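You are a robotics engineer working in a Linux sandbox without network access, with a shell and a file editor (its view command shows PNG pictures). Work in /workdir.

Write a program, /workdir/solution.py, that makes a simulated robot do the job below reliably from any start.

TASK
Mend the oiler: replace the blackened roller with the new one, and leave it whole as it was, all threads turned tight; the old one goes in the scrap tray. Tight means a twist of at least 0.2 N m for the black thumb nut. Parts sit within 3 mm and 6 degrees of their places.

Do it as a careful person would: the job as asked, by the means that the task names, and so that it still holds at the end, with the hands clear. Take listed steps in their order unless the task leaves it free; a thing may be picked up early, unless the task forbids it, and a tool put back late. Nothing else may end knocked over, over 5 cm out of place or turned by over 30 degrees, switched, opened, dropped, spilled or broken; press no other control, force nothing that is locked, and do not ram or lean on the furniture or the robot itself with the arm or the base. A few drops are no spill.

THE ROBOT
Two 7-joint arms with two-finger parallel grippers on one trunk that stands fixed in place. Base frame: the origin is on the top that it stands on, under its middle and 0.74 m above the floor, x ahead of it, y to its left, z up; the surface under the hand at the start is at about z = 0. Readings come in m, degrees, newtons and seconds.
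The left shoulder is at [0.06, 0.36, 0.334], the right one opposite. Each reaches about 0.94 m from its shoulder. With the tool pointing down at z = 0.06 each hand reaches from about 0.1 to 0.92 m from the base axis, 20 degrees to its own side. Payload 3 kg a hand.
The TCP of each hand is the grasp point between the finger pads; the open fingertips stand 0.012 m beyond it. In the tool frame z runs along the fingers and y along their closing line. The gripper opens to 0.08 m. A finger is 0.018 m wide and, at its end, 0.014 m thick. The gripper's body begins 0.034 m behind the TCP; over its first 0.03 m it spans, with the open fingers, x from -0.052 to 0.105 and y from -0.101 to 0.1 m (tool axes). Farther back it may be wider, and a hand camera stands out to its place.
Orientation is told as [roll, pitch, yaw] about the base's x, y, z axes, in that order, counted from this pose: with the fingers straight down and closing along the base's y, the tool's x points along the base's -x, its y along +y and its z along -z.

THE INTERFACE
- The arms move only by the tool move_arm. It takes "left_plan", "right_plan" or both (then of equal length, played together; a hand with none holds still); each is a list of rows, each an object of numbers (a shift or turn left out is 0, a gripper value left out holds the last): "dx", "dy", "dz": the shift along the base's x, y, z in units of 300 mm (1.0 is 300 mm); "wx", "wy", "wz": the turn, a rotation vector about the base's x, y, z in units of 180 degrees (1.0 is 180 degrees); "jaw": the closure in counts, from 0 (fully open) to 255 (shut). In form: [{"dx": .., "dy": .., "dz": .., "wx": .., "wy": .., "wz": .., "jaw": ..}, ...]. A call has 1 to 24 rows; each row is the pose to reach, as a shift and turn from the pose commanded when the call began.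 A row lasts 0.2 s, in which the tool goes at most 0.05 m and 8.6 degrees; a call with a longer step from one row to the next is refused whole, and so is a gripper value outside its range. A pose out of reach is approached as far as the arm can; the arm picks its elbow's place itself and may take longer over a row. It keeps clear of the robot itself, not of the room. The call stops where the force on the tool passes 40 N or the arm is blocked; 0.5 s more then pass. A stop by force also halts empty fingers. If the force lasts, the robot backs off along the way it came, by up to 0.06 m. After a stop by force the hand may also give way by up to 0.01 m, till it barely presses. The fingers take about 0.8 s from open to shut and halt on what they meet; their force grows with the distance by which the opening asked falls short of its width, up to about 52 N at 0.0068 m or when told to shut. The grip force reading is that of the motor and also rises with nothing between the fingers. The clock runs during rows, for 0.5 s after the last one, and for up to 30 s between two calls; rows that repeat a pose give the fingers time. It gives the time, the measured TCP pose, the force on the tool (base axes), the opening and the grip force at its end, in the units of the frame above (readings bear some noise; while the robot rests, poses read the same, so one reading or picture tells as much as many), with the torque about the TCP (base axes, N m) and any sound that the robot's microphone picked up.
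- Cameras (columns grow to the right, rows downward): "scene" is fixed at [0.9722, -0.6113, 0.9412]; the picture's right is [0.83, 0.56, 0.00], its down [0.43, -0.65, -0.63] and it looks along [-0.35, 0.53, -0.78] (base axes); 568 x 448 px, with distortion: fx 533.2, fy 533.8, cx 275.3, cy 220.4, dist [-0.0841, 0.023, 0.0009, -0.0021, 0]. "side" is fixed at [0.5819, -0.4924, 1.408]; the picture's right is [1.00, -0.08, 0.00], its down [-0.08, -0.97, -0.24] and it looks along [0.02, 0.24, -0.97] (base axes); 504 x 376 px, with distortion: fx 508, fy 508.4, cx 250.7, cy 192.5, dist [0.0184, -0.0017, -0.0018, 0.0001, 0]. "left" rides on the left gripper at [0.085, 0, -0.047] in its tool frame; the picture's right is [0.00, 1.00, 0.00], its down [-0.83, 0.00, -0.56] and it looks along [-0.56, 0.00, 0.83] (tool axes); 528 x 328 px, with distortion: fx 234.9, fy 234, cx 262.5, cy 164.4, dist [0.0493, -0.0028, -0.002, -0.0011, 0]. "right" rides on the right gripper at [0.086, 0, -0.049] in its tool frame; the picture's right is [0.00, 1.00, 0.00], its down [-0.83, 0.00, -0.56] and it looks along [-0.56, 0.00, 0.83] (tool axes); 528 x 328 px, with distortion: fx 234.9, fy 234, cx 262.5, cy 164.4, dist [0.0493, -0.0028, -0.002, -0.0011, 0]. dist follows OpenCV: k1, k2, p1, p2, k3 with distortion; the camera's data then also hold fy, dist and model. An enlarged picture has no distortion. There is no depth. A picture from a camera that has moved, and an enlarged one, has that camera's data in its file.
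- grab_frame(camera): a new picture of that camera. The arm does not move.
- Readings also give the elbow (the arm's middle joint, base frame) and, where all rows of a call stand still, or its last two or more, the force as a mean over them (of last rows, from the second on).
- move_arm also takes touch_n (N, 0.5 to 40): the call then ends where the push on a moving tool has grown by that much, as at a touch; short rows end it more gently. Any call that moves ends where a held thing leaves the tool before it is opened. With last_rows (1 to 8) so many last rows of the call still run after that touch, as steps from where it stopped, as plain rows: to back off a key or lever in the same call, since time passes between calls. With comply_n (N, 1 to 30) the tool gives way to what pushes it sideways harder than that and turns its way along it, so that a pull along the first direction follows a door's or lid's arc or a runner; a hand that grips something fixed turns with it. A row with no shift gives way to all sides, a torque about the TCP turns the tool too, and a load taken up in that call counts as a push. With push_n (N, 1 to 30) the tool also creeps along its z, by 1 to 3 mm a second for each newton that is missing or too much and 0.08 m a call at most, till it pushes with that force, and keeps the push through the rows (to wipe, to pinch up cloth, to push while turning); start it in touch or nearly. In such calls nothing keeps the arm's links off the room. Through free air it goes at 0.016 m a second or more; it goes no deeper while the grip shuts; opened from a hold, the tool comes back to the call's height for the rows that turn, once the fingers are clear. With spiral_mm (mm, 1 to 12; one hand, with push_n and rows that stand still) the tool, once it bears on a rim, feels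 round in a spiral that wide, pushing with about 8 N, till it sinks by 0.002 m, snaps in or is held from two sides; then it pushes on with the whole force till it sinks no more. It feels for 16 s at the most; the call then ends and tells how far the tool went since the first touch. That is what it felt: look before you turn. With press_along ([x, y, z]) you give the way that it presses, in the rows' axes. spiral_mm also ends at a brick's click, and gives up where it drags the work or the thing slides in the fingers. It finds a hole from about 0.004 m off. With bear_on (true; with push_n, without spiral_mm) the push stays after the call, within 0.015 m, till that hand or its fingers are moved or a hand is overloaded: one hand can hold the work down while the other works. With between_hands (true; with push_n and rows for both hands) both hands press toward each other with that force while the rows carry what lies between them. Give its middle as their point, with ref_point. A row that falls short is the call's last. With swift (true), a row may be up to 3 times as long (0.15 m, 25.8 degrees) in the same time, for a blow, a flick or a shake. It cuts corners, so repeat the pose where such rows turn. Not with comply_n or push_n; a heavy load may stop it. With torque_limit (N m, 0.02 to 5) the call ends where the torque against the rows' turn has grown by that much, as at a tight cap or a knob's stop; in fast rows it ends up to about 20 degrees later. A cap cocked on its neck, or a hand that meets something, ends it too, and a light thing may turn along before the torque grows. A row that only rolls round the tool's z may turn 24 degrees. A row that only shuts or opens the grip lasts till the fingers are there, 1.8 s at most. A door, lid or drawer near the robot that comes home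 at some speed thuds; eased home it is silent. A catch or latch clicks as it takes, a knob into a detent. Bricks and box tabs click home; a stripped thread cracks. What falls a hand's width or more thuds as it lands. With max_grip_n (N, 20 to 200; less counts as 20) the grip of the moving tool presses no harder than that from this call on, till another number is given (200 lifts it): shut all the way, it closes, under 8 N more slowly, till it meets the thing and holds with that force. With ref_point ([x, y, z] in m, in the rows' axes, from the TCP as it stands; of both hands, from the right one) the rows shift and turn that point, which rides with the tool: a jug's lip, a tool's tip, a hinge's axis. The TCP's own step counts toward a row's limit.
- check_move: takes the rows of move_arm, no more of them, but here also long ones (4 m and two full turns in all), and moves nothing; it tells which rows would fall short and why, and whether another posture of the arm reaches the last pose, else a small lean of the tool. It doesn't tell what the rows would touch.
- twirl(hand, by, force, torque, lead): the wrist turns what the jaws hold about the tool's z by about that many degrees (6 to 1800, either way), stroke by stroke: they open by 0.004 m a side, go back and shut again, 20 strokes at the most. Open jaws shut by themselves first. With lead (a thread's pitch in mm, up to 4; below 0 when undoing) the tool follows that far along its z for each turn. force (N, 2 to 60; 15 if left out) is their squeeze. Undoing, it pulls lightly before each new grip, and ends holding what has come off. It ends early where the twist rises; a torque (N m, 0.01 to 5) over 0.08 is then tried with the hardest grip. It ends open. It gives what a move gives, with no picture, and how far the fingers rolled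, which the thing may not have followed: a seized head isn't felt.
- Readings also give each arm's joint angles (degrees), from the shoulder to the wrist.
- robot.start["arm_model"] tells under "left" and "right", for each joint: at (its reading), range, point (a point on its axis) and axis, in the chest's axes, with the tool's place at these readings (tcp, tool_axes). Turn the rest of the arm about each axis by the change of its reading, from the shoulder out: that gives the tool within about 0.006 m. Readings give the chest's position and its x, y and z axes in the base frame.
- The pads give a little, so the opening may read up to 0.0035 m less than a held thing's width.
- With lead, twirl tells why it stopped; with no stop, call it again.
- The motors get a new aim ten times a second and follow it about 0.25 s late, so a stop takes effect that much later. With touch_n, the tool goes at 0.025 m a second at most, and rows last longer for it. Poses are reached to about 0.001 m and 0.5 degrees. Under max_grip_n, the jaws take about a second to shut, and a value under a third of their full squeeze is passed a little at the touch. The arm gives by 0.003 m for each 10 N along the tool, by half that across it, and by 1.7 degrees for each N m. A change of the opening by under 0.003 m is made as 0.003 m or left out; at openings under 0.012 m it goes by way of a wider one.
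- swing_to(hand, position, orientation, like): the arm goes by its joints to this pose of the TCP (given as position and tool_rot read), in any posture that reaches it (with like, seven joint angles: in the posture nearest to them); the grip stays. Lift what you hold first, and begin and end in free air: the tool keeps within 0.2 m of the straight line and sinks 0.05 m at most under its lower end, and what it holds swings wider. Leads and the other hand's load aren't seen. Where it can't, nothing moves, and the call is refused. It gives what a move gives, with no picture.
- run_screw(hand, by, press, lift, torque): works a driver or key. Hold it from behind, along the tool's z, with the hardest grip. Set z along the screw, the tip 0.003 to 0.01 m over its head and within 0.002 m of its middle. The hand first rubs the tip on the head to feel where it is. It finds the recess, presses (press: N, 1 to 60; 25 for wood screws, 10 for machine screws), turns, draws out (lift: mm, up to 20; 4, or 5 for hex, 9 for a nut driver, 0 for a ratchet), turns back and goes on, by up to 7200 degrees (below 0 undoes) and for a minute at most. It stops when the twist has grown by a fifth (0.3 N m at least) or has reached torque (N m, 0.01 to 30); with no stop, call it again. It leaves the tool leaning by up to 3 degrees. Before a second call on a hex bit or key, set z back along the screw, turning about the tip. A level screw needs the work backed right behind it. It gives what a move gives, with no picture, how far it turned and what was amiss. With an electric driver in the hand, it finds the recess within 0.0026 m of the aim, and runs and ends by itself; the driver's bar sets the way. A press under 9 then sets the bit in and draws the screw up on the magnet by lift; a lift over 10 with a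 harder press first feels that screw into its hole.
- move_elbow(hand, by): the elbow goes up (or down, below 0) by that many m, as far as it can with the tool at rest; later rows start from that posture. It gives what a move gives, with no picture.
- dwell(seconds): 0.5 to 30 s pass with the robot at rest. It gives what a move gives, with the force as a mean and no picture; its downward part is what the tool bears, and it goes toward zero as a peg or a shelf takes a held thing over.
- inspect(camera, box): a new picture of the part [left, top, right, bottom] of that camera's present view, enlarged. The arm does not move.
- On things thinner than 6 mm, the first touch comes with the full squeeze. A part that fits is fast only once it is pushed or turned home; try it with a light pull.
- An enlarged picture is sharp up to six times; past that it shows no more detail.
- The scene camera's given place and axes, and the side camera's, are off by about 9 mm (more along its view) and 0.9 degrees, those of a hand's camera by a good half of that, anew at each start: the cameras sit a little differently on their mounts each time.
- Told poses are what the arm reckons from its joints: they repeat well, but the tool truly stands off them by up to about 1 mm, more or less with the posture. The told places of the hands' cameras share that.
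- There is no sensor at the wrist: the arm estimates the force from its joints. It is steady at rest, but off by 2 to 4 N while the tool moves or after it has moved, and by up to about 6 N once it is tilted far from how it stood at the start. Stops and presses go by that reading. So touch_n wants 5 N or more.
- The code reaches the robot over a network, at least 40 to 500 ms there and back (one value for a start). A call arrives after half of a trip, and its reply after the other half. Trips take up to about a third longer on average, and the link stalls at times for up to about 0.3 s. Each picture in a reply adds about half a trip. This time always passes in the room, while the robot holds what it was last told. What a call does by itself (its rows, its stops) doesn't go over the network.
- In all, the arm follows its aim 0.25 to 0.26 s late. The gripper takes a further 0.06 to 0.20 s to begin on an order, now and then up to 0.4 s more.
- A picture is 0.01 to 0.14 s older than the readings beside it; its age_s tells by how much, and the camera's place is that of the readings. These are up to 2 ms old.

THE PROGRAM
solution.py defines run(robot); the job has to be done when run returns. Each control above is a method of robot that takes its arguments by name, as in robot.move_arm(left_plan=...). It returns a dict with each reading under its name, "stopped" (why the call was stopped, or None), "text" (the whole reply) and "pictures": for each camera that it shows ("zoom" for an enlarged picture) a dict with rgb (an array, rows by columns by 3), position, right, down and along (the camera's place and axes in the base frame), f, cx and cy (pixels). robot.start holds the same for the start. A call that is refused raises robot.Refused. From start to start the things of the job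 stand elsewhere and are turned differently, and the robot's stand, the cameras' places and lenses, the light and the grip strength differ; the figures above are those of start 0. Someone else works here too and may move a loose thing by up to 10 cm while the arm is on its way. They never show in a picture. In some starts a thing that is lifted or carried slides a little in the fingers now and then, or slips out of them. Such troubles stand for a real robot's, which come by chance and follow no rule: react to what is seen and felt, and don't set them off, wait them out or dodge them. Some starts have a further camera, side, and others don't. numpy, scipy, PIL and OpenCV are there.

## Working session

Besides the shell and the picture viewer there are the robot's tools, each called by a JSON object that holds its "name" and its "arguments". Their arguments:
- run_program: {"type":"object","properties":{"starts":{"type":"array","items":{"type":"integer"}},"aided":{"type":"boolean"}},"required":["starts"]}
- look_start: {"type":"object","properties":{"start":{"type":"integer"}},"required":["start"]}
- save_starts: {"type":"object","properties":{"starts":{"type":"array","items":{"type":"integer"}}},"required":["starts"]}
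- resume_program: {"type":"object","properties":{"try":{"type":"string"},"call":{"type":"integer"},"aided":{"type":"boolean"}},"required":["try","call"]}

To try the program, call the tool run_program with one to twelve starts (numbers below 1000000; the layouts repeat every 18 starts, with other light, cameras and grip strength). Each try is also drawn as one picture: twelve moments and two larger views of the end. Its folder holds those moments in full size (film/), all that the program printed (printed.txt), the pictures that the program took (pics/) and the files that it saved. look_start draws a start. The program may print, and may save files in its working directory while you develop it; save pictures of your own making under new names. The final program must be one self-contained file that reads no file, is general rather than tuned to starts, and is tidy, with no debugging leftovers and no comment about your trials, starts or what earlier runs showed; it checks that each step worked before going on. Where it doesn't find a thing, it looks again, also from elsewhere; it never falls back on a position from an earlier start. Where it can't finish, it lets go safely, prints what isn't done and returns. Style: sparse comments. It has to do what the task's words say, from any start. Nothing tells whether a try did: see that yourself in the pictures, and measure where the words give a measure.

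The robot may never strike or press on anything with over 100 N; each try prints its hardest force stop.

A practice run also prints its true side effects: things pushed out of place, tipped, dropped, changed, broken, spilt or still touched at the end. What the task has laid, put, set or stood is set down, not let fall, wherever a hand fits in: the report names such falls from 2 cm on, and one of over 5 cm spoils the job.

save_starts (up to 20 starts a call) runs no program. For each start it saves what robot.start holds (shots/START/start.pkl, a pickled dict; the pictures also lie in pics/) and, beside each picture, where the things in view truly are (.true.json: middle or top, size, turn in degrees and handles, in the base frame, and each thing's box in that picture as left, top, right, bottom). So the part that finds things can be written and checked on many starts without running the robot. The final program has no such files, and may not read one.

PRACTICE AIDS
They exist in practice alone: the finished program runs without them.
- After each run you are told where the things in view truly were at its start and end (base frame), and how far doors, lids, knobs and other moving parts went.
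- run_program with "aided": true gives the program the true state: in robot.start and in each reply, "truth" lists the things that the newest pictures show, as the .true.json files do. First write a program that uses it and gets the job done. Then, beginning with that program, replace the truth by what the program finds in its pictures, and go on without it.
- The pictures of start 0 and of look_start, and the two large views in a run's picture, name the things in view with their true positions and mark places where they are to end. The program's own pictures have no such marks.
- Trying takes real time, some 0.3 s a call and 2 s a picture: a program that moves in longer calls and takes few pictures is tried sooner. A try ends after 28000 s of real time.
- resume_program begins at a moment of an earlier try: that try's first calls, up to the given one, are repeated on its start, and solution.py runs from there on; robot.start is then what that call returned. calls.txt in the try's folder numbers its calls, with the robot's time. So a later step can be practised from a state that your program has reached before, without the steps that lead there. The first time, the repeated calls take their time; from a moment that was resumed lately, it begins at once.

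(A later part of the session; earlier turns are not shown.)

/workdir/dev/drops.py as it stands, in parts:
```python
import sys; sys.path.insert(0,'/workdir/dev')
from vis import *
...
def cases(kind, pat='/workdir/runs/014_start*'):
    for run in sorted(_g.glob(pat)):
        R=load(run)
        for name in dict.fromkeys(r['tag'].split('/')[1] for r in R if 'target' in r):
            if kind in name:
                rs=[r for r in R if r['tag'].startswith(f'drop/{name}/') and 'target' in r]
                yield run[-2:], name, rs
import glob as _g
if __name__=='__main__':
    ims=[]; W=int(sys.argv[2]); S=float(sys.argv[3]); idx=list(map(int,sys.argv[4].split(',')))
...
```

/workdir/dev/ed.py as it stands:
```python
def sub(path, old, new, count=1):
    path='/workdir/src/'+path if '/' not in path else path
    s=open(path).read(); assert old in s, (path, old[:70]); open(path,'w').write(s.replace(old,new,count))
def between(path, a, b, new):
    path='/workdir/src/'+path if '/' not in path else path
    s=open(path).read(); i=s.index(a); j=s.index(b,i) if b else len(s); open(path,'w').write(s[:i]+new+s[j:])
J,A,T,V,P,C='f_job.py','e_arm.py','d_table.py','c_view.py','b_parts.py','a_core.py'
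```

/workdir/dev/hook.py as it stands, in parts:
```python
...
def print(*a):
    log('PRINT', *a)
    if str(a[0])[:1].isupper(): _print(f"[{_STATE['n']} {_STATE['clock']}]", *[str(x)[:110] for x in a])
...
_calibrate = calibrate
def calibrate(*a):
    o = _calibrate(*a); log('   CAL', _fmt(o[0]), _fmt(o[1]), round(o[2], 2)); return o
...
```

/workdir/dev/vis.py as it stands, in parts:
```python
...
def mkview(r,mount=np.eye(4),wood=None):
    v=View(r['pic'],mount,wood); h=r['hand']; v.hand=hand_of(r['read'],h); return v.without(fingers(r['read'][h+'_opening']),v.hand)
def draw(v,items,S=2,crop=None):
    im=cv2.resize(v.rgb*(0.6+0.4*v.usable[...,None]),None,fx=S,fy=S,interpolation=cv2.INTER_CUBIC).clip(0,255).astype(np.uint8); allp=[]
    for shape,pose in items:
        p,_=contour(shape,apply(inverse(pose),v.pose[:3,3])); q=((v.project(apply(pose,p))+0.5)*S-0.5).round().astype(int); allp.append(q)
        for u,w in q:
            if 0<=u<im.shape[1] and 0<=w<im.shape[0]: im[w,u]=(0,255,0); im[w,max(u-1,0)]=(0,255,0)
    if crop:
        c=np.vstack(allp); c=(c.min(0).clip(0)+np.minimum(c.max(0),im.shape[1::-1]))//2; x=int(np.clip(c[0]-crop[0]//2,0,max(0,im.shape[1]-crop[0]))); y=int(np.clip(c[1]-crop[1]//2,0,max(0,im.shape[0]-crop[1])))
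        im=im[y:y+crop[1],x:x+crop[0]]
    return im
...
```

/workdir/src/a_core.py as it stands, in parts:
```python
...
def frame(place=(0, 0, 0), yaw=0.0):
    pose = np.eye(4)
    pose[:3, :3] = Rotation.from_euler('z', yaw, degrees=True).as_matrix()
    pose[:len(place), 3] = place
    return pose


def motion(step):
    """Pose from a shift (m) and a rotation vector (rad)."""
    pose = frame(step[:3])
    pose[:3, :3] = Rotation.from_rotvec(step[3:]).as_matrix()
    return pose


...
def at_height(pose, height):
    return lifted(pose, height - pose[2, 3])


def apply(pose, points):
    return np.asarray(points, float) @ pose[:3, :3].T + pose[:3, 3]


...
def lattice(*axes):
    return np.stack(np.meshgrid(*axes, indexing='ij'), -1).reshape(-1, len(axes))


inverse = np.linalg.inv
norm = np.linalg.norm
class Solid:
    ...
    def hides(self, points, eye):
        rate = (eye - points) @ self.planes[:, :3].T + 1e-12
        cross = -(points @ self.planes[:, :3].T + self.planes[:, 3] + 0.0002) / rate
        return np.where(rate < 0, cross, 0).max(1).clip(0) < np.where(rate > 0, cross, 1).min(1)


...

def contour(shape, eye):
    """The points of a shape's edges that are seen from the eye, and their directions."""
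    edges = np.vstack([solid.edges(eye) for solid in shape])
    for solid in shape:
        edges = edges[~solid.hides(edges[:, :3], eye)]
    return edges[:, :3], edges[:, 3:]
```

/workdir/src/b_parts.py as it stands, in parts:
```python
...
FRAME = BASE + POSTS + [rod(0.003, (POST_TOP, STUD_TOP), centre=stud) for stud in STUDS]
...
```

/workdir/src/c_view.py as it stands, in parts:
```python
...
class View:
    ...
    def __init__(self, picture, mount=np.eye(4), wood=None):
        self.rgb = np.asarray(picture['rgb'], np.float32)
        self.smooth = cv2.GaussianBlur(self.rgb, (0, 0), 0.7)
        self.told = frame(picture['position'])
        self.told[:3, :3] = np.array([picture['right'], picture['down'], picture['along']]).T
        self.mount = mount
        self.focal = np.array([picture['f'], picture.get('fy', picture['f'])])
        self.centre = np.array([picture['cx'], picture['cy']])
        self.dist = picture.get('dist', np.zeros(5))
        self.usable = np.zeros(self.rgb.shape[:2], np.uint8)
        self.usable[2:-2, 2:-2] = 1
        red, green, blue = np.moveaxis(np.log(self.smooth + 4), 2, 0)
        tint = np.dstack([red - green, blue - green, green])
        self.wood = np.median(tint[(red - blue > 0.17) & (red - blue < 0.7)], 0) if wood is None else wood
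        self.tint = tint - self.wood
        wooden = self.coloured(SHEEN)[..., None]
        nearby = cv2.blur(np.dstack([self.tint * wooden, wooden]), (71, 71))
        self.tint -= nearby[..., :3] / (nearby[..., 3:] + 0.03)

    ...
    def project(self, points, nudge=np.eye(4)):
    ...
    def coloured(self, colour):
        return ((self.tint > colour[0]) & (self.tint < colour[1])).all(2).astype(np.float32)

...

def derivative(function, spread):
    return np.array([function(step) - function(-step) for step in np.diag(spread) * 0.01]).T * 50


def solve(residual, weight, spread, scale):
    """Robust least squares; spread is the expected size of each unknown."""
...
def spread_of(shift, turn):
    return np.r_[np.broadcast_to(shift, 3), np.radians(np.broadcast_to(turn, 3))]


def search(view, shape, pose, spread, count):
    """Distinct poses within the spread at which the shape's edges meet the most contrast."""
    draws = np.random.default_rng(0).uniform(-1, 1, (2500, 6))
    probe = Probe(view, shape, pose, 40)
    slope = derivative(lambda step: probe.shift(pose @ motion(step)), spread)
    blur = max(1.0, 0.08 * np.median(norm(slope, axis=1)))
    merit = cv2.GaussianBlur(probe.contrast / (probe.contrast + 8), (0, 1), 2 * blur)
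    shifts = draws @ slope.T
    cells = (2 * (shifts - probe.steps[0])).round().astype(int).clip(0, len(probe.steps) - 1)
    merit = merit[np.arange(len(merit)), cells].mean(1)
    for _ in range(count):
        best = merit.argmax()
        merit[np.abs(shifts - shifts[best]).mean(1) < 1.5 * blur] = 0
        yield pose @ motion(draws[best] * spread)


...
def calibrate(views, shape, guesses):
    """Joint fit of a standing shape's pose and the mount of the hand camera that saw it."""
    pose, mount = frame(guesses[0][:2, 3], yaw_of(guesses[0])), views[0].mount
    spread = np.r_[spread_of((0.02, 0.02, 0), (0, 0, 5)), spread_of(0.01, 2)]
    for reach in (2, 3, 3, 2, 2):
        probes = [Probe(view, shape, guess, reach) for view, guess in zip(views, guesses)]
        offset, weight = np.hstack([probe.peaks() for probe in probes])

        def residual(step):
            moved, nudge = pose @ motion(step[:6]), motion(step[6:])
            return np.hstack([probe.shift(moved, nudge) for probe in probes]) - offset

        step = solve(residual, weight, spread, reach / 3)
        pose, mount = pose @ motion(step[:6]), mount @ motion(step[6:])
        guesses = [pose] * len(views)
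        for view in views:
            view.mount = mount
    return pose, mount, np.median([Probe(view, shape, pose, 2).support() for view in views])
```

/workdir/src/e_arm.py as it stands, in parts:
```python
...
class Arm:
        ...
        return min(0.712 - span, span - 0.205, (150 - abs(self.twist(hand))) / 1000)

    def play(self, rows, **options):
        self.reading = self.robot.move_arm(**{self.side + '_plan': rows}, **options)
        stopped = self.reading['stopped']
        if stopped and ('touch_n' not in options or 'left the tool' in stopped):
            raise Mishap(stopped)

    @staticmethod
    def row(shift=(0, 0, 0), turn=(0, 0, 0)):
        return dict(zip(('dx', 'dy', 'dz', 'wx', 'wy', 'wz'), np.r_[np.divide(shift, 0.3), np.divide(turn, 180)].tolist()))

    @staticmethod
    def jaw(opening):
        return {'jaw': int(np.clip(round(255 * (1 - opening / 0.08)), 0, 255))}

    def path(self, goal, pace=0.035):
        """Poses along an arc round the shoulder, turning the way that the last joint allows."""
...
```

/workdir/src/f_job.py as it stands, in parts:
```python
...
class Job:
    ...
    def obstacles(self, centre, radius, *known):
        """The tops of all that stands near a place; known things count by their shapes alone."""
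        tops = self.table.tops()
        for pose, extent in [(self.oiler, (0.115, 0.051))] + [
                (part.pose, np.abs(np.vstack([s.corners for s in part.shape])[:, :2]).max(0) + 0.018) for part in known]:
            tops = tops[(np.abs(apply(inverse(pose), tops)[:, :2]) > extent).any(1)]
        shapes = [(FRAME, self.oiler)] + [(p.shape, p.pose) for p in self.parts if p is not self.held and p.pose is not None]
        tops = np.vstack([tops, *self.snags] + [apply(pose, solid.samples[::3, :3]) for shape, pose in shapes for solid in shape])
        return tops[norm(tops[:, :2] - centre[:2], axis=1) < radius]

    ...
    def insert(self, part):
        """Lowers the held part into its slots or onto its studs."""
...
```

View /tmp/a.png

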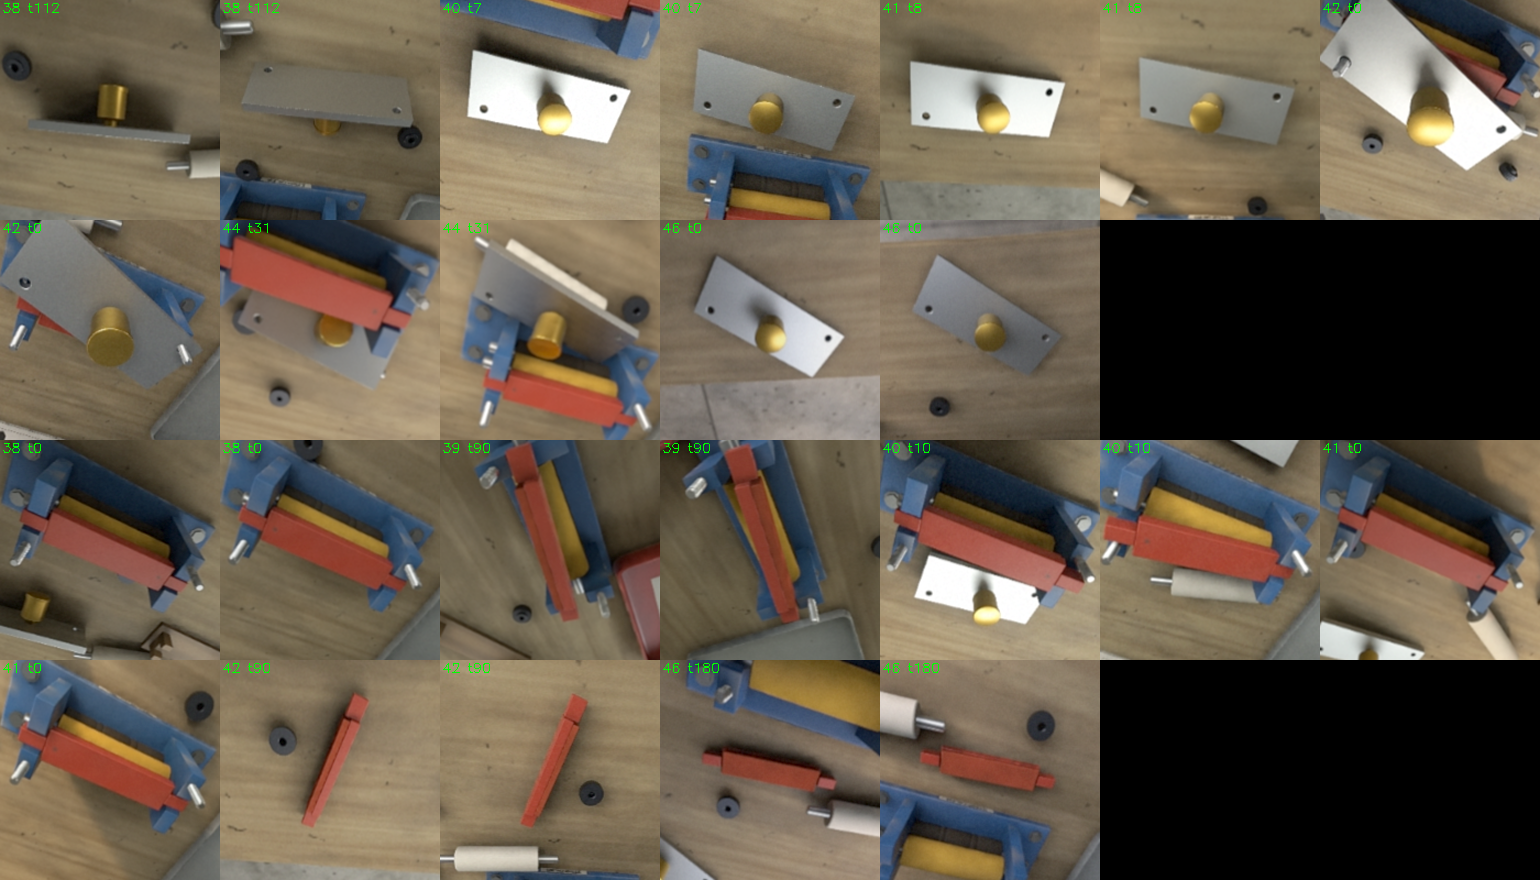

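```bash
cd /workdir; cp -r src src_v1; python - <<'E'
import sys; sys.path.insert(0,'dev')
from ed import *
sub(V,"        self.usable[2:-2, 2:-2] = 1\n","        self.usable[2:-2, 2:-2] = 1\n        self.screens = []\n")
between(V,"    @staticmethod\n    def sample(","def derivative(",'''    def behind(self, things):
        """This view with the knowledge that these things, each a shape and a pose, hide what is behind them."""
        view = copy(self)
        view.screens = [(solid, inverse(pose)) for shape, pose in things for solid in shape]
        return view

    @staticmethod
    def sample(image, pixels, how=cv2.INTER_LINEAR):
        return cv2.remap(image, pixels.astype(np.float32), None, how)

    def shows(self, pixels):
        return self.sample(self.usable, pixels, cv2.INTER_NEAREST) > 0

    def sees(self, points):
        seen = self.shows(self.project(points)[None])[0]
        for solid, into in self.screens:
            seen &= ~solid.hides(apply(into, points), apply(into, self.pose[:3, 3]))
        return seen


class Probe:
    """The contrast of pictures across the edges of a shape, within some pixels of where they should be."""

    def __init__(self, views, shape, pose, reach, stride=1):
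        self.steps = np.arange(-reach - 1, reach + 1.1, 0.5)
        self.lines, contrast = [], []
        for view in views:
            points, tangents = contour(shape, apply(inverse(pose), view.pose[:3, 3]), stride)
            keep = view.sees(apply(pose, points))
            keep[0] = True
            pixels = view.project(apply(pose, points[keep]))
            along = view.project(apply(pose, (points + 1e-4 * tangents)[keep])) - pixels
            along /= norm(along, axis=1)[:, None] + 1e-12
            across = along[:, ::-1] * [1, -1]
            line = pixels[:, None] + self.steps[:, None] * across[:, None]
            colour = sum(view.sample(view.smooth, line + k * along[:, None]) for k in (-1.5, 0, 1.5)) / 3
            slope = norm(np.gradient(colour, 0.5, axis=1), axis=2) * 100 / (colour.mean(2) + 40)
            contrast.append(slope * view.shows(line))
            self.lines.append((view, points[keep], pixels, across))
        self.contrast = np.vstack(contrast)

    def shift(self, pose, nudge=np.eye(4)):
        return np.hstack([((view.project(apply(pose, points), nudge) - pixels) * across).sum(1)
                          for view, points, pixels, across in self.lines])

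    def peaks(self):
        """Offset and weight of the best edge along each search line."""
        c = self.contrast
        left, middle, right = c[:, :-2], c[:, 1:-1], c[:, 2:]
        steps = self.steps[1:-1]
        merit = ((middle > left) & (middle >= right)) * middle / (middle + 8) * np.exp(-(steps / steps[-1]) ** 2)
        rows, best = np.arange(len(c)), merit.argmax(1)
        left, middle, right = left[rows, best], middle[rows, best], right[rows, best]
        offset = steps[best] + (0.25 * (left - right) / np.minimum(left - 2 * middle + right, -1e-6)).clip(-0.25, 0.25)
        return offset, (merit.max(1) > 0) * middle ** 2 / (middle ** 2 + 16)

    def support(self):
        offset, weight = self.peaks()
        return float(np.mean(weight * np.exp(-offset ** 2 / 2))) if len(offset) >= 12 else 0.0


''')
between(V,"def search(","def calibrate(",'''def search(views, shape, pose, spread, count):
    """Distinct poses within the spread at which the shape's edges meet the most contrast."""
    draws = np.random.default_rng(0).uniform(-1, 1, (2500, 6))
    probe = Probe(views, shape, pose, 40, len(views))
    slope = derivative(lambda step: probe.shift(pose @ motion(step)), spread)
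    blur = max(1.0, 0.08 * np.median(norm(slope, axis=1)))
    merit = cv2.GaussianBlur(probe.contrast / (probe.contrast + 8), (0, 1), 2 * blur)
    shifts = draws @ slope.T
    cells = (2 * (shifts - probe.steps[0])).round().astype(int).clip(0, len(probe.steps) - 1)
    merit = merit[np.arange(len(merit)), cells].mean(1)
    for _ in range(count):
        best = merit.argmax()
        merit[np.abs(shifts - shifts[best]).mean(1) < 1.5 * blur] = 0
        yield pose @ motion(draws[best] * spread)


def refine(views, shape, pose, spread, stride=1):
    pose = next(search(views, shape, pose, spread * 0.3, 1))
    for reach in (4, 2.5, 2):
        probe = Probe(views, shape, pose, reach, stride)
        offset, weight = probe.peaks()
        pose = pose @ motion(solve(lambda step: probe.shift(pose @ motion(step)) - offset, weight, spread, reach / 4))
    return pose, Probe(views, shape, pose, 2, stride).support()


def best_of(sightings):
    return max(sightings, key=lambda sighting: sighting[1], default=(None, 0))


def fit(views, shape, guess, spread, tries=3):
    """The pose of a shape near a guess, and the share of its edges that the pictures bear out."""
    starts = [guess, *search(views, shape, guess, spread, tries)]
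    return best_of(refine(views, shape, start, spread) for start in starts)


def patches(views, colour, patch, heights, centre, radius, count):
    """Places near the centre where a patch of that colour and size stands out, each with its score."""
    cell = max(0.002, radius / 160)
    steps = np.arange(-radius, radius, cell)
    points = lattice(centre[0] + steps, centre[1] + steps, [0]).reshape(len(steps), -1, 3)
    size = int((np.hypot(*patch[:2]) + 0.016) / cell)
    around = lattice(*[np.arange(-size, size + 1) * cell] * 2, [0]).reshape(2 * size + 1, -1, 3)
    kernels = {}
    for yaw in np.arange(0, 180, 7.5) if patch[0] > patch[1] else [0]:
        beyond = (np.abs(apply(frame(yaw=-yaw), around)[..., :2]) - patch[:2]).max(2)
        inside, ring = beyond < 0, (beyond > 0.004) & (beyond < 0.014)
        kernels[yaw] = inside / inside.sum() - ring / ring.sum()
    masks = [(2 * view.coloured(colour) - 1) * view.usable for view in views]
    best, where = np.zeros(points.shape[:2]), np.zeros((*points.shape[:2], 2))
    for height in heights:
        match = np.mean([view.sample(mask, view.project(points + (0, 0, height))) for view, mask in zip(views, masks)], 0)
        for yaw, kernel in kernels.items():
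            score = cv2.filter2D(match, -1, kernel, borderType=0) / 2
            where[score > best] = height, yaw
            best = np.maximum(best, score)
    for _ in range(count):
        at = np.unravel_index(best.argmax(), best.shape)
        if best[at] < 0.3 / np.sqrt(len(views)):
            return
        yield frame((*points[at][:2], where[at][0]), where[at][1]), best[at]
        best[norm(points - points[at], axis=2) < 1.5 * patch[0]] = 0


def find(view, part, centre, radius):
    """Sightings of a part that stands upright on the table, as (pose, quality)."""
    for place, score in patches([view], part.colour, part.patch, part.patch[2:], centre, radius, 3):
        spread = spread_of((0.008, 0.008, 0.001), (0, 0, 8 * (part.patch[0] > part.patch[1])))
        pose, support = fit([view], part.shape, at_height(place, 0), spread, 2)
        yield pose, np.sqrt(support * score)


''')
sub(V,"probes = [Probe(view, shape","probes = [Probe([view], shape")
sub(V,"np.median([Probe(view, shape","np.median([Probe([view], shape")
sub(C,'''def contour(shape, eye):''','''def contour(shape, eye, stride):''')
sub(C,"for solid in shape])\n","for solid in shape])[::stride]\n")
sub('dev/vis.py',"v.pose[:3,3])); q","v.pose[:3,3]),1); q")
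E
cat > dev/t_loc.py <<'E'
import sys,time; sys.path.insert(0,'/workdir/dev')
from drops import *
def turn(roll=0,pitch=0,yaw=0): P=np.eye(4); P[:3,:3]=Rotation.from_euler('xyz',[roll,pitch,yaw],degrees=True).as_matrix(); return P
BRASS=((0.0,-2.0,-1.8),(0.6,-0.25,2.0))
def scene(r,name):
    J=Job(type('F',(),dict(start={}))); 
    for p in J.parts: p.pose=r['poses'][p.name]
    part=next(p for p in J.parts if p.name==name)
    things=[(FRAME,r['oiler'])]+[(p.shape,p.pose) for p in J.parts if p is not part and p.pose is not None and p is not J.tray]
    return J,part,things
if __name__=='__main__':
  for s,name,rs in cases(sys.argv[1]):
    t=rs[0]['target']; J,part,things=scene(rs[0],name)
    col,patch=(BRASS,(0.014,0.014,0.03)) if name=='bridge' else (part.colour,part.patch)
    out=f"{s} {name[:6]} t{t['tilt']:3d} z{t['centre'][2]*1000:3.0f} "
    for sub,c,rad in ((rs[:4],rs[0]['oiler'][:2,3],0.3),(rs[4:],np.array(t['centre'][:2])+0.01,0.08)):
        if not sub: continue
        V=[mkview(r,r['mount'],r['wood']) for r in sub]; t0=time.time()
        P=list(patches(V,col,patch,np.arange(0.01,0.135,0.01),c,rad,5))
        out+=' | '+' '.join(f"{q:.2f}:{norm(p[:2,3]-t['centre'][:2])*1000:.0f}/{(p[2,3]-t['centre'][2])*1000:.0f}" for p,q in P)
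    print(out,round(time.time()-t0,1))
E
for k in nut bridge wick roller; do python dev/t_loc.py $k; done
```

```text
38 first  t  0 z  7  | 0.82:98/93 0.55:2/13 0.53:206/13 0.52:309/3 0.43:189/43 | 0.66:2/3 0.46:58/3 0.25:49/103 0.25:53/103 0.25:34/123 0.1
38 second t180 z  7  | 0.61:2/3 0.55:178/3 0.53:96/13 0.53:305/3 0.45:290/23 | 0.86:2/3 0.41:95/13 0.25:75/103 0.22:49/113 0.18:95/83 0.0
39 first  t180 z107  | 0.87:3/3 0.81:99/-7 0.56:50/-97 0.42:271/-57 0.40:286/-37 | 0.86:0/3 0.56:49/-97 0.30:18/-27 0.23:88/3 0.22:48/-87 0.0
39 second t  0 z  7  | 0.63:2/3 0.59:199/3 0.44:187/3 0.42:400/43 0.41:429/63 | 0.88:0/3 0.26:104/23 0.19:32/123 0.18:89/123 0.0
40 first  t  0 z  7  | 0.79:0/3 0.78:125/93 0.54:137/13 0.44:201/3 0.43:181/3 | 0.88:0/3 0.35:80/73 0.34:64/113 0.30:66/3 0.29:46/123 0.1
40 second t 90 z 13  | 0.80:233/-3 0.53:367/7 0.44:432/-3 0.43:385/-3 0.43:462/-3 | 0.52:4/-3 0.0
41 first  t  0 z  7  | 0.74:141/93 0.70:0/3 0.54:114/13 0.48:264/3 0.44:101/43 | 0.84:0/3 0.40:48/3 0.36:62/113 0.30:45/123 0.26:61/113 0.0
41 second t180 z107  | 0.69:0/-7 0.68:124/-97 0.54:225/-87 0.48:297/-97 0.44:209/-57 | 0.69:2/-7 0.31:37/-97 0.30:18/23 0.29:44/-47 0.27:16/3 0.1
42 first  t 90 z 13  | 0.79:171/87 0.52:343/-3 0.46:444/-3 0.42:365/-3 0.42:329/27 | 0.60:2/-3 0.23:63/7 0.1
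42 second t  0 z107  | 0.76:3/3 0.52:237/-87 0.46:305/-97 0.46:31/-77 0.43:263/-97 | 0.76:0/3 0.44:32/-87 0.38:42/13 0.35:43/-97 0.31:40/-87 0.1
44 first  t  0 z  7  | 0.79:141/93 0.76:1/3 0.53:124/13 0.51:348/113 0.45:168/3 | 0.86:0/3 0.41:65/113 0.41:59/3 0.26:59/63 0.24:74/3 0.1
44 second t  0 z113  | 0.79:0/-3 0.77:138/-103 0.54:233/-93 0.50:299/7 0.46:276/-103 | 0.78:0/7 0.37:54/-103 0.32:35/-103 0.25:28/-43 0.24:18/-33 0.1
46 first  t 90 z 13  | 0.75:400/87 0.53:610/-3 0.46:669/-3 0.44:648/-3 0.42:691/-3 | 0.39:6/-3 0.27:15/17 0.20:76/97 0.20:58/107 0.18:40/117 0.1
46 second t  0 z107  | 0.72:1/3 0.52:238/-87 0.48:290/-97 0.44:268/-97 0.43:296/-97 | 0.71:0/3 0.48:40/-97 0.36:36/13 0.35:37/-97 0.31:28/-37 0.1
55 first  t  0 z107  | 0.86:1/3 0.82:87/-7 0.40:271/-87 0.40:195/-87 0.37:240/-97 | 0.81:2/3 0.52:78/-7 0.37:59/23 0.36:60/-97 0.29:49/-67 0.1
55 second t  0 z113  | 0.83:2/-3 0.72:126/-103 0.41:109/-93 0.40:33/-103 0.38:148/-103 | 0.75:0/7 0.32:18/-23 0.30:33/-103 0.26:66/17 0.26:58/-13 0.1
38 bridge t112 z 20  | 0.59:12/10 0.36:10/-10 0.34:33/50 0.28:142/-10 0.27:155/-10 | 0.82:12/0 0.18:48/110 0.17:70/110 0.16:10/-10 0.16:44/110 0.1
39 bridge t  0 z 23  | 0.62:1/17 0.49:22/-13 0.47:23/37 0.32:523/47 0.27:246/-13 0.4
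40 bridge t  7 z 31  | 0.40:3/-1 0.25:108/-21 0.25:89/-21 0.24:92/-21 0.22:403/49 | 0.70:3/9 0.35:64/49 0.31:86/19 0.30:91/19 0.29:67/49 0.1
41 bridge t  8 z 34  | 0.36:2/16 0.27:23/46 0.27:201/-24 0.26:21/-14 0.26:197/-24 | 0.75:2/16 0.1
42 bridge t  0 z115  | 0.75:1/15 0.34:28/-95 0.30:39/-105 0.22:38/-95 0.22:295/-35 | 0.83:0/15 0.27:33/-65 0.26:47/-95 0.20:38/-65 0.19:42/-35 0.1
44 bridge t 31 z 44  | 0.77:2/-4 0.40:22/46 0.30:67/-34 0.26:51/-34 0.24:291/26 | 0.73:2/6 0.36:23/26 0.29:58/-4 0.27:23/36 0.27:26/76 0.1
46 bridge t  0 z 23  | 0.36:8/7 0.32:14/27 0.31:30/-13 0.29:248/-13 0.28:270/-13 | 0.74:0/17 0.1
38 wick b t  0 z 82  | 0.93:1/8 0.46:231/-62 0.37:268/-52 0.24:314/-32 0.24:171/8 | 0.92:6/8 0.4
39 wick b t 90 z 97  | 0.76:2/3 0.46:134/-77 0.27:294/-77 0.26:213/-47 0.23:82/-17 | 0.81:8/3 0.4
40 wick b t 10 z 90  | 0.91:4/10 0.53:232/-70 0.31:291/-60 0.22:157/20 0.22:80/-10 | 0.88:6/0 0.4
41 wick b t  0 z 82  | 0.93:1/8 0.44:207/-62 0.34:292/-52 0.32:258/-62 0.21:83/-2 | 0.91:6/8 0.4
42 wick b t 90 z 12  | 0.58:8/-2 0.50:309/8 0.36:384/8 0.24:387/38 0.22:283/118 | 0.81:8/-2 0.25:76/-2 0.16:92/-2 0.4
46 wick b t180 z  8  | 0.86:7/2 0.46:284/2 0.37:340/12 0.26:241/72 0.25:77/2 | 0.88:8/2 0.4
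38 yellow t180 z 15  | 0.74:1/5 | 0.82:2/5 0.3
38 blacke t  0 z 30  | 0.77:1/0 0.25:147/10 0.16:180/-20 | 0.50:2/0 0.3
40 yellow t  0 z 60  | 0.95:2/-10 0.16:74/-20 0.16:70/-20 | 0.96:3/0 0.16:70/0 0.3
40 blacke t  0 z 30  | 0.52:1/0 0.18:73/-20 0.15:182/-20 0.15:189/-20 | 0.37:4/0 0.3
41 yellow t  3 z 60  | 0.96:1/-10 0.16:71/-20 0.15:234/-40 | 0.97:0/0 0.3
41 blacke t  0 z 30  | 0.66:0/0 0.17:164/-20 0.17:266/-20 | 0.44:2/0 0.3
42 yellow t  8 z 60  | 0.97:1/-10 0.16:73/-20 | 0.96:2/0 0.17:70/-10 0.3
42 blacke t 26 z 30  | 0.78:1/0 0.16:72/-10 | 0.39:2/0 0.4
46 yellow t 22 z 77  | 0.90:3/-7 0.15:225/-37 | 0.83:4/3 0.16:68/-17 0.4
```

```bash
cd /workdir; ls; cat build.sh; wc -l src/*.py src_v1/*.py dev/*.py; cat src/a_core.py src/b_parts.py
```

```text
__pycache__
build.sh
dev
lib0.py
pics
runs
shots
solution.py
src
src_v1
start0
#!/bin/bash
cd /workdir; cat src/[a-z]_*.py > solution.py; for f in "$@"; do cat dev/$f.py >> solution.py; done; python -m py_compile solution.py && wc -l solution.py
   117 src/a_core.py
    59 src/b_parts.py
   222 src/c_view.py
    51 src/d_table.py
   135 src/e_arm.py
   448 src/f_job.py
   117 src_v1/a_core.py
    59 src_v1/b_parts.py
   198 src_v1/c_view.py
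    51 src_v1/d_table.py
   135 src_v1/e_arm.py
   448 src_v1/f_job.py
    60 dev/collect_body.py
    12 dev/data.py
    24 dev/drops.py
     7 dev/ed.py
    82 dev/hook.py
    16 dev/inject.py
    87 dev/lib0.py
    10 dev/mont.py
    11 dev/show.py
    12 dev/t_cal.py
     8 dev/t_col.py
    22 dev/t_dims.py
    29 dev/t_dims2.py
    25 dev/t_find.py
    15 dev/t_held.py
    15 dev/t_lay.py
    21 dev/t_loc.py
    24 dev/t_map.py
    17 dev/t_map2.py
    50 dev/t_park.py
     4 dev/t_x.py
    18 dev/v.py
    21 dev/vis.py
    38 dev/x_drops.py
  2668 total
"""Mends the strip oiler: takes it apart, swaps the lower roller and builds it up again."""
from copy import copy
from dataclasses import dataclass

import cv2
import numpy as np
from scipy.spatial import ConvexHull, KDTree
from scipy.spatial.transform import Rotation

CARRY = 0.165       # height of the TCP at which a held part clears the whole oiler
HIGH = 0.36         # height of the TCP at which the hand clears the leaflet


class Mishap(Exception):
    """A step did not work, but may be tried again."""


class Failure(Exception):
    """The job cannot go on."""


# ---------------------------------------------------------------- geometry

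def frame(place=(0, 0, 0), yaw=0.0):
    pose = np.eye(4)
    pose[:3, :3] = Rotation.from_euler('z', yaw, degrees=True).as_matrix()
    pose[:len(place), 3] = place
    return pose


def motion(step):
    """Pose from a shift (m) and a rotation vector (rad)."""
    pose = frame(step[:3])
    pose[:3, :3] = Rotation.from_rotvec(step[3:]).as_matrix()
    return pose


def lifted(pose, by):
    return frame((0, 0, by)) @ pose


def at_height(pose, height):
    return lifted(pose, height - pose[2, 3])


def apply(pose, points):
    return np.asarray(points, float) @ pose[:3, :3].T + pose[:3, 3]


def yaw_of(pose):
    return np.degrees(np.arctan2(pose[1, 0], pose[0, 0]))


def tilt_of(pose):
    return np.degrees(np.arccos(np.clip(pose[2, 2], -1, 1)))


def wrap(angle, period=360):
    return (angle + period / 2) % period - period / 2


def lattice(*axes):
    return np.stack(np.meshgrid(*axes, indexing='ij'), -1).reshape(-1, len(axes))


inverse = np.linalg.inv
norm = np.linalg.norm


class Solid:
    """The convex hull of some corners, with sample points along its edges."""

    def __init__(self, corners):
        hull = ConvexHull(corners)
        self.corners = hull.points
        self.planes = np.unique(hull.equations.round(7), axis=0)
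        samples = []
        for i, k in np.ndindex(hull.neighbors.shape):
            sides = hull.equations[[i, hull.neighbors[i, k]]]
            bend = sides[0, :3] @ sides[1, :3]
            if i < hull.neighbors[i, k] and bend < 0.9999:
                a, b = hull.points[np.delete(hull.simplices[i], k)]
                count = int(np.ceil(norm(b - a) / 0.002))
                samples += [(*(a + (b - a) * (n + 0.5) / count), *(b - a) / norm(b - a), *sides.ravel(), bend)
                            for n in range(count)]
        samples = np.array(samples)
        self.samples, self.sides, self.sharp = samples[:, :6], samples[:, 6:14].reshape(-1, 2, 4), samples[:, 14] < 0.5

    def edges(self, eye):
        facing = self.sides @ np.r_[eye, 1] > 0
        return self.samples[facing.any(1) & (self.sharp | ~facing.all(1))]

    def hides(self, points, eye):
        rate = (eye - points) @ self.planes[:, :3].T + 1e-12
        cross = -(points @ self.planes[:, :3].T + self.planes[:, 3] + 0.0002) / rate
        return np.where(rate < 0, cross, 0).max(1).clip(0) < np.where(rate > 0, cross, 1).min(1)


def box(x, y, z):
    """A box between two values along each axis; a single value is a half width."""
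    return Solid(lattice(*[(-span, span) if np.isscalar(span) else span for span in (x, y, z)]))


def rod(radius, ends, chamfer=0.0, centre=(0, 0), axis=2):
    angles = np.linspace(0, 2 * np.pi, 36 if radius > 0.008 else 20, endpoint=False)
    circle = np.c_[np.cos(angles), np.sin(angles)]
    rings = {(ends[0], radius - chamfer), (ends[0] + chamfer, radius),
             (ends[1] - chamfer, radius), (ends[1], radius - chamfer)}
    return Solid(np.vstack([np.insert(centre + r * circle, axis, level, 1) for level, r in sorted(rings)]))


def contour(shape, eye, stride):
    """The points of a shape's edges that are seen from the eye, and their directions."""
    edges = np.vstack([solid.edges(eye) for solid in shape])[::stride]
    for solid in shape:
        edges = edges[~solid.hides(edges[:, :3], eye)]
    return edges[:, :3], edges[:, 3:]


# ---------------------------------------------------------------- the things of the job

@dataclass(eq=False)
class Part:
    """A loose thing; its origin is the middle of its underside, with x along its length."""
    name: str
    shape: list
    colour: tuple           # least and most log(R/G), log(B/G) and log(G), counted from the table's
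    patch: tuple            # half length, half width and height of the coloured area seen from above
    width: float = 0.0      # between the fingers
    grasp: float = 0.0      # height of the TCP over the origin
    pose: np.ndarray = None
    seat: np.ndarray = None


SHEEN = ((-0.08, -0.16, -1.3), (0.08, 0.15, 0.8))
WOOD = ((-0.055, -0.12, -1.3), (0.055, 0.09, 0.6))
WHITE = ((-0.24, 0.06, 0.0), (-0.02, 0.36, 2.0))
YELLOW = ((0.0, -2.0, -1.3), (0.45, -0.35, 2.0))
RED = ((0.4, -0.5, -2.2), (1.6, 0.6, 1.0))
BLUE = ((-1.3, 0.48, -2.0), (-0.3, 1.5, 1.0))
STEEL = ((-0.3, 0.1, -0.9), (-0.04, 0.45, 2.0))
BLACK = ((-0.36, 0.14, -3.0), (-0.06, 0.6, 0.1))
SOOT = ((-0.2, -0.05, -3.0), (0.12, 0.4, -0.5))

STUDS = np.array([[-0.057, -0.018], [0.057, 0.018]])
STUD_TOP, POST_TOP, BASE_TOP, TRAY_FLOOR = 0.118, 0.092, 0.0095, 0.004
BASE = [box(0.1, 0.036, (0, BASE_TOP))]
POSTS = [box((x, x + 0.013), (y, y + 0.0225), (BASE_TOP, POST_TOP))
         for x in (-0.0635, 0.0505) for y in (-0.028, 0.0055)]
FRAME = BASE + POSTS + [rod(0.003, (POST_TOP, STUD_TOP), centre=stud) for stud in STUDS]
ROLLER = [rod(radius, ends, 0.001, (0, 0.015), axis=0)
          for radius, ends in ((0.015, (-0.048, 0.048)), (0.005, (0.0475, 0.072)), (0.005, (-0.072, -0.0475)))]
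WICK = [box(0.0478, 0.0118, (0.005, 0.0148)), box(0.046, 0.01, (0, 0.005)),
        box((0.0478, 0.0658), 0.005, (0.005, 0.0148)), box((-0.0658, -0.0478), 0.005, (0.005, 0.0148))]
TRAY = [box(0.055, 0.018, (TRAY_FLOOR, TRAY_FLOOR + 0.0002)), box(0.099, 0.0535, (0.0288, 0.029))]


def bridge_shape(z=0.0):
    return [box(0.07, 0.028, (z, z + 0.008)), rod(0.012, (z + 0.013, z + 0.042), 0.001),
            rod(0.014, (z + 0.042, z + 0.046), 0.001)]


def nut_shape(z=0.0, centre=(0, 0)):
    return [rod(0.012, (z + 0.004, z + 0.014), centre=centre)]


BRIDGE = bridge_shape() + [rod(0.0034, (0.0078, 0.008), centre=stud) for stud in STUDS]
NUT = nut_shape() + [rod(0.0033, (0.0138, 0.014))]
WHOLE = BASE + POSTS + bridge_shape(POST_TOP) + nut_shape(0.1, STUDS[0]) + nut_shape(0.1, STUDS[1])


def fingers(opening):
    """The fingers in the hand's frame: origin at the TCP, z up, and x the way that its camera looks."""
    profile = ((0.002, -0.013), (0.016, -0.013), (0.031, 0.025), (0.031, 0.04), (0.002, 0.04))
    return [Solid([(x, side * (opening / 2 + y), z) for x in (-0.0105, 0.0105) for y, z in profile])
            for side in (-1, 1)]
```

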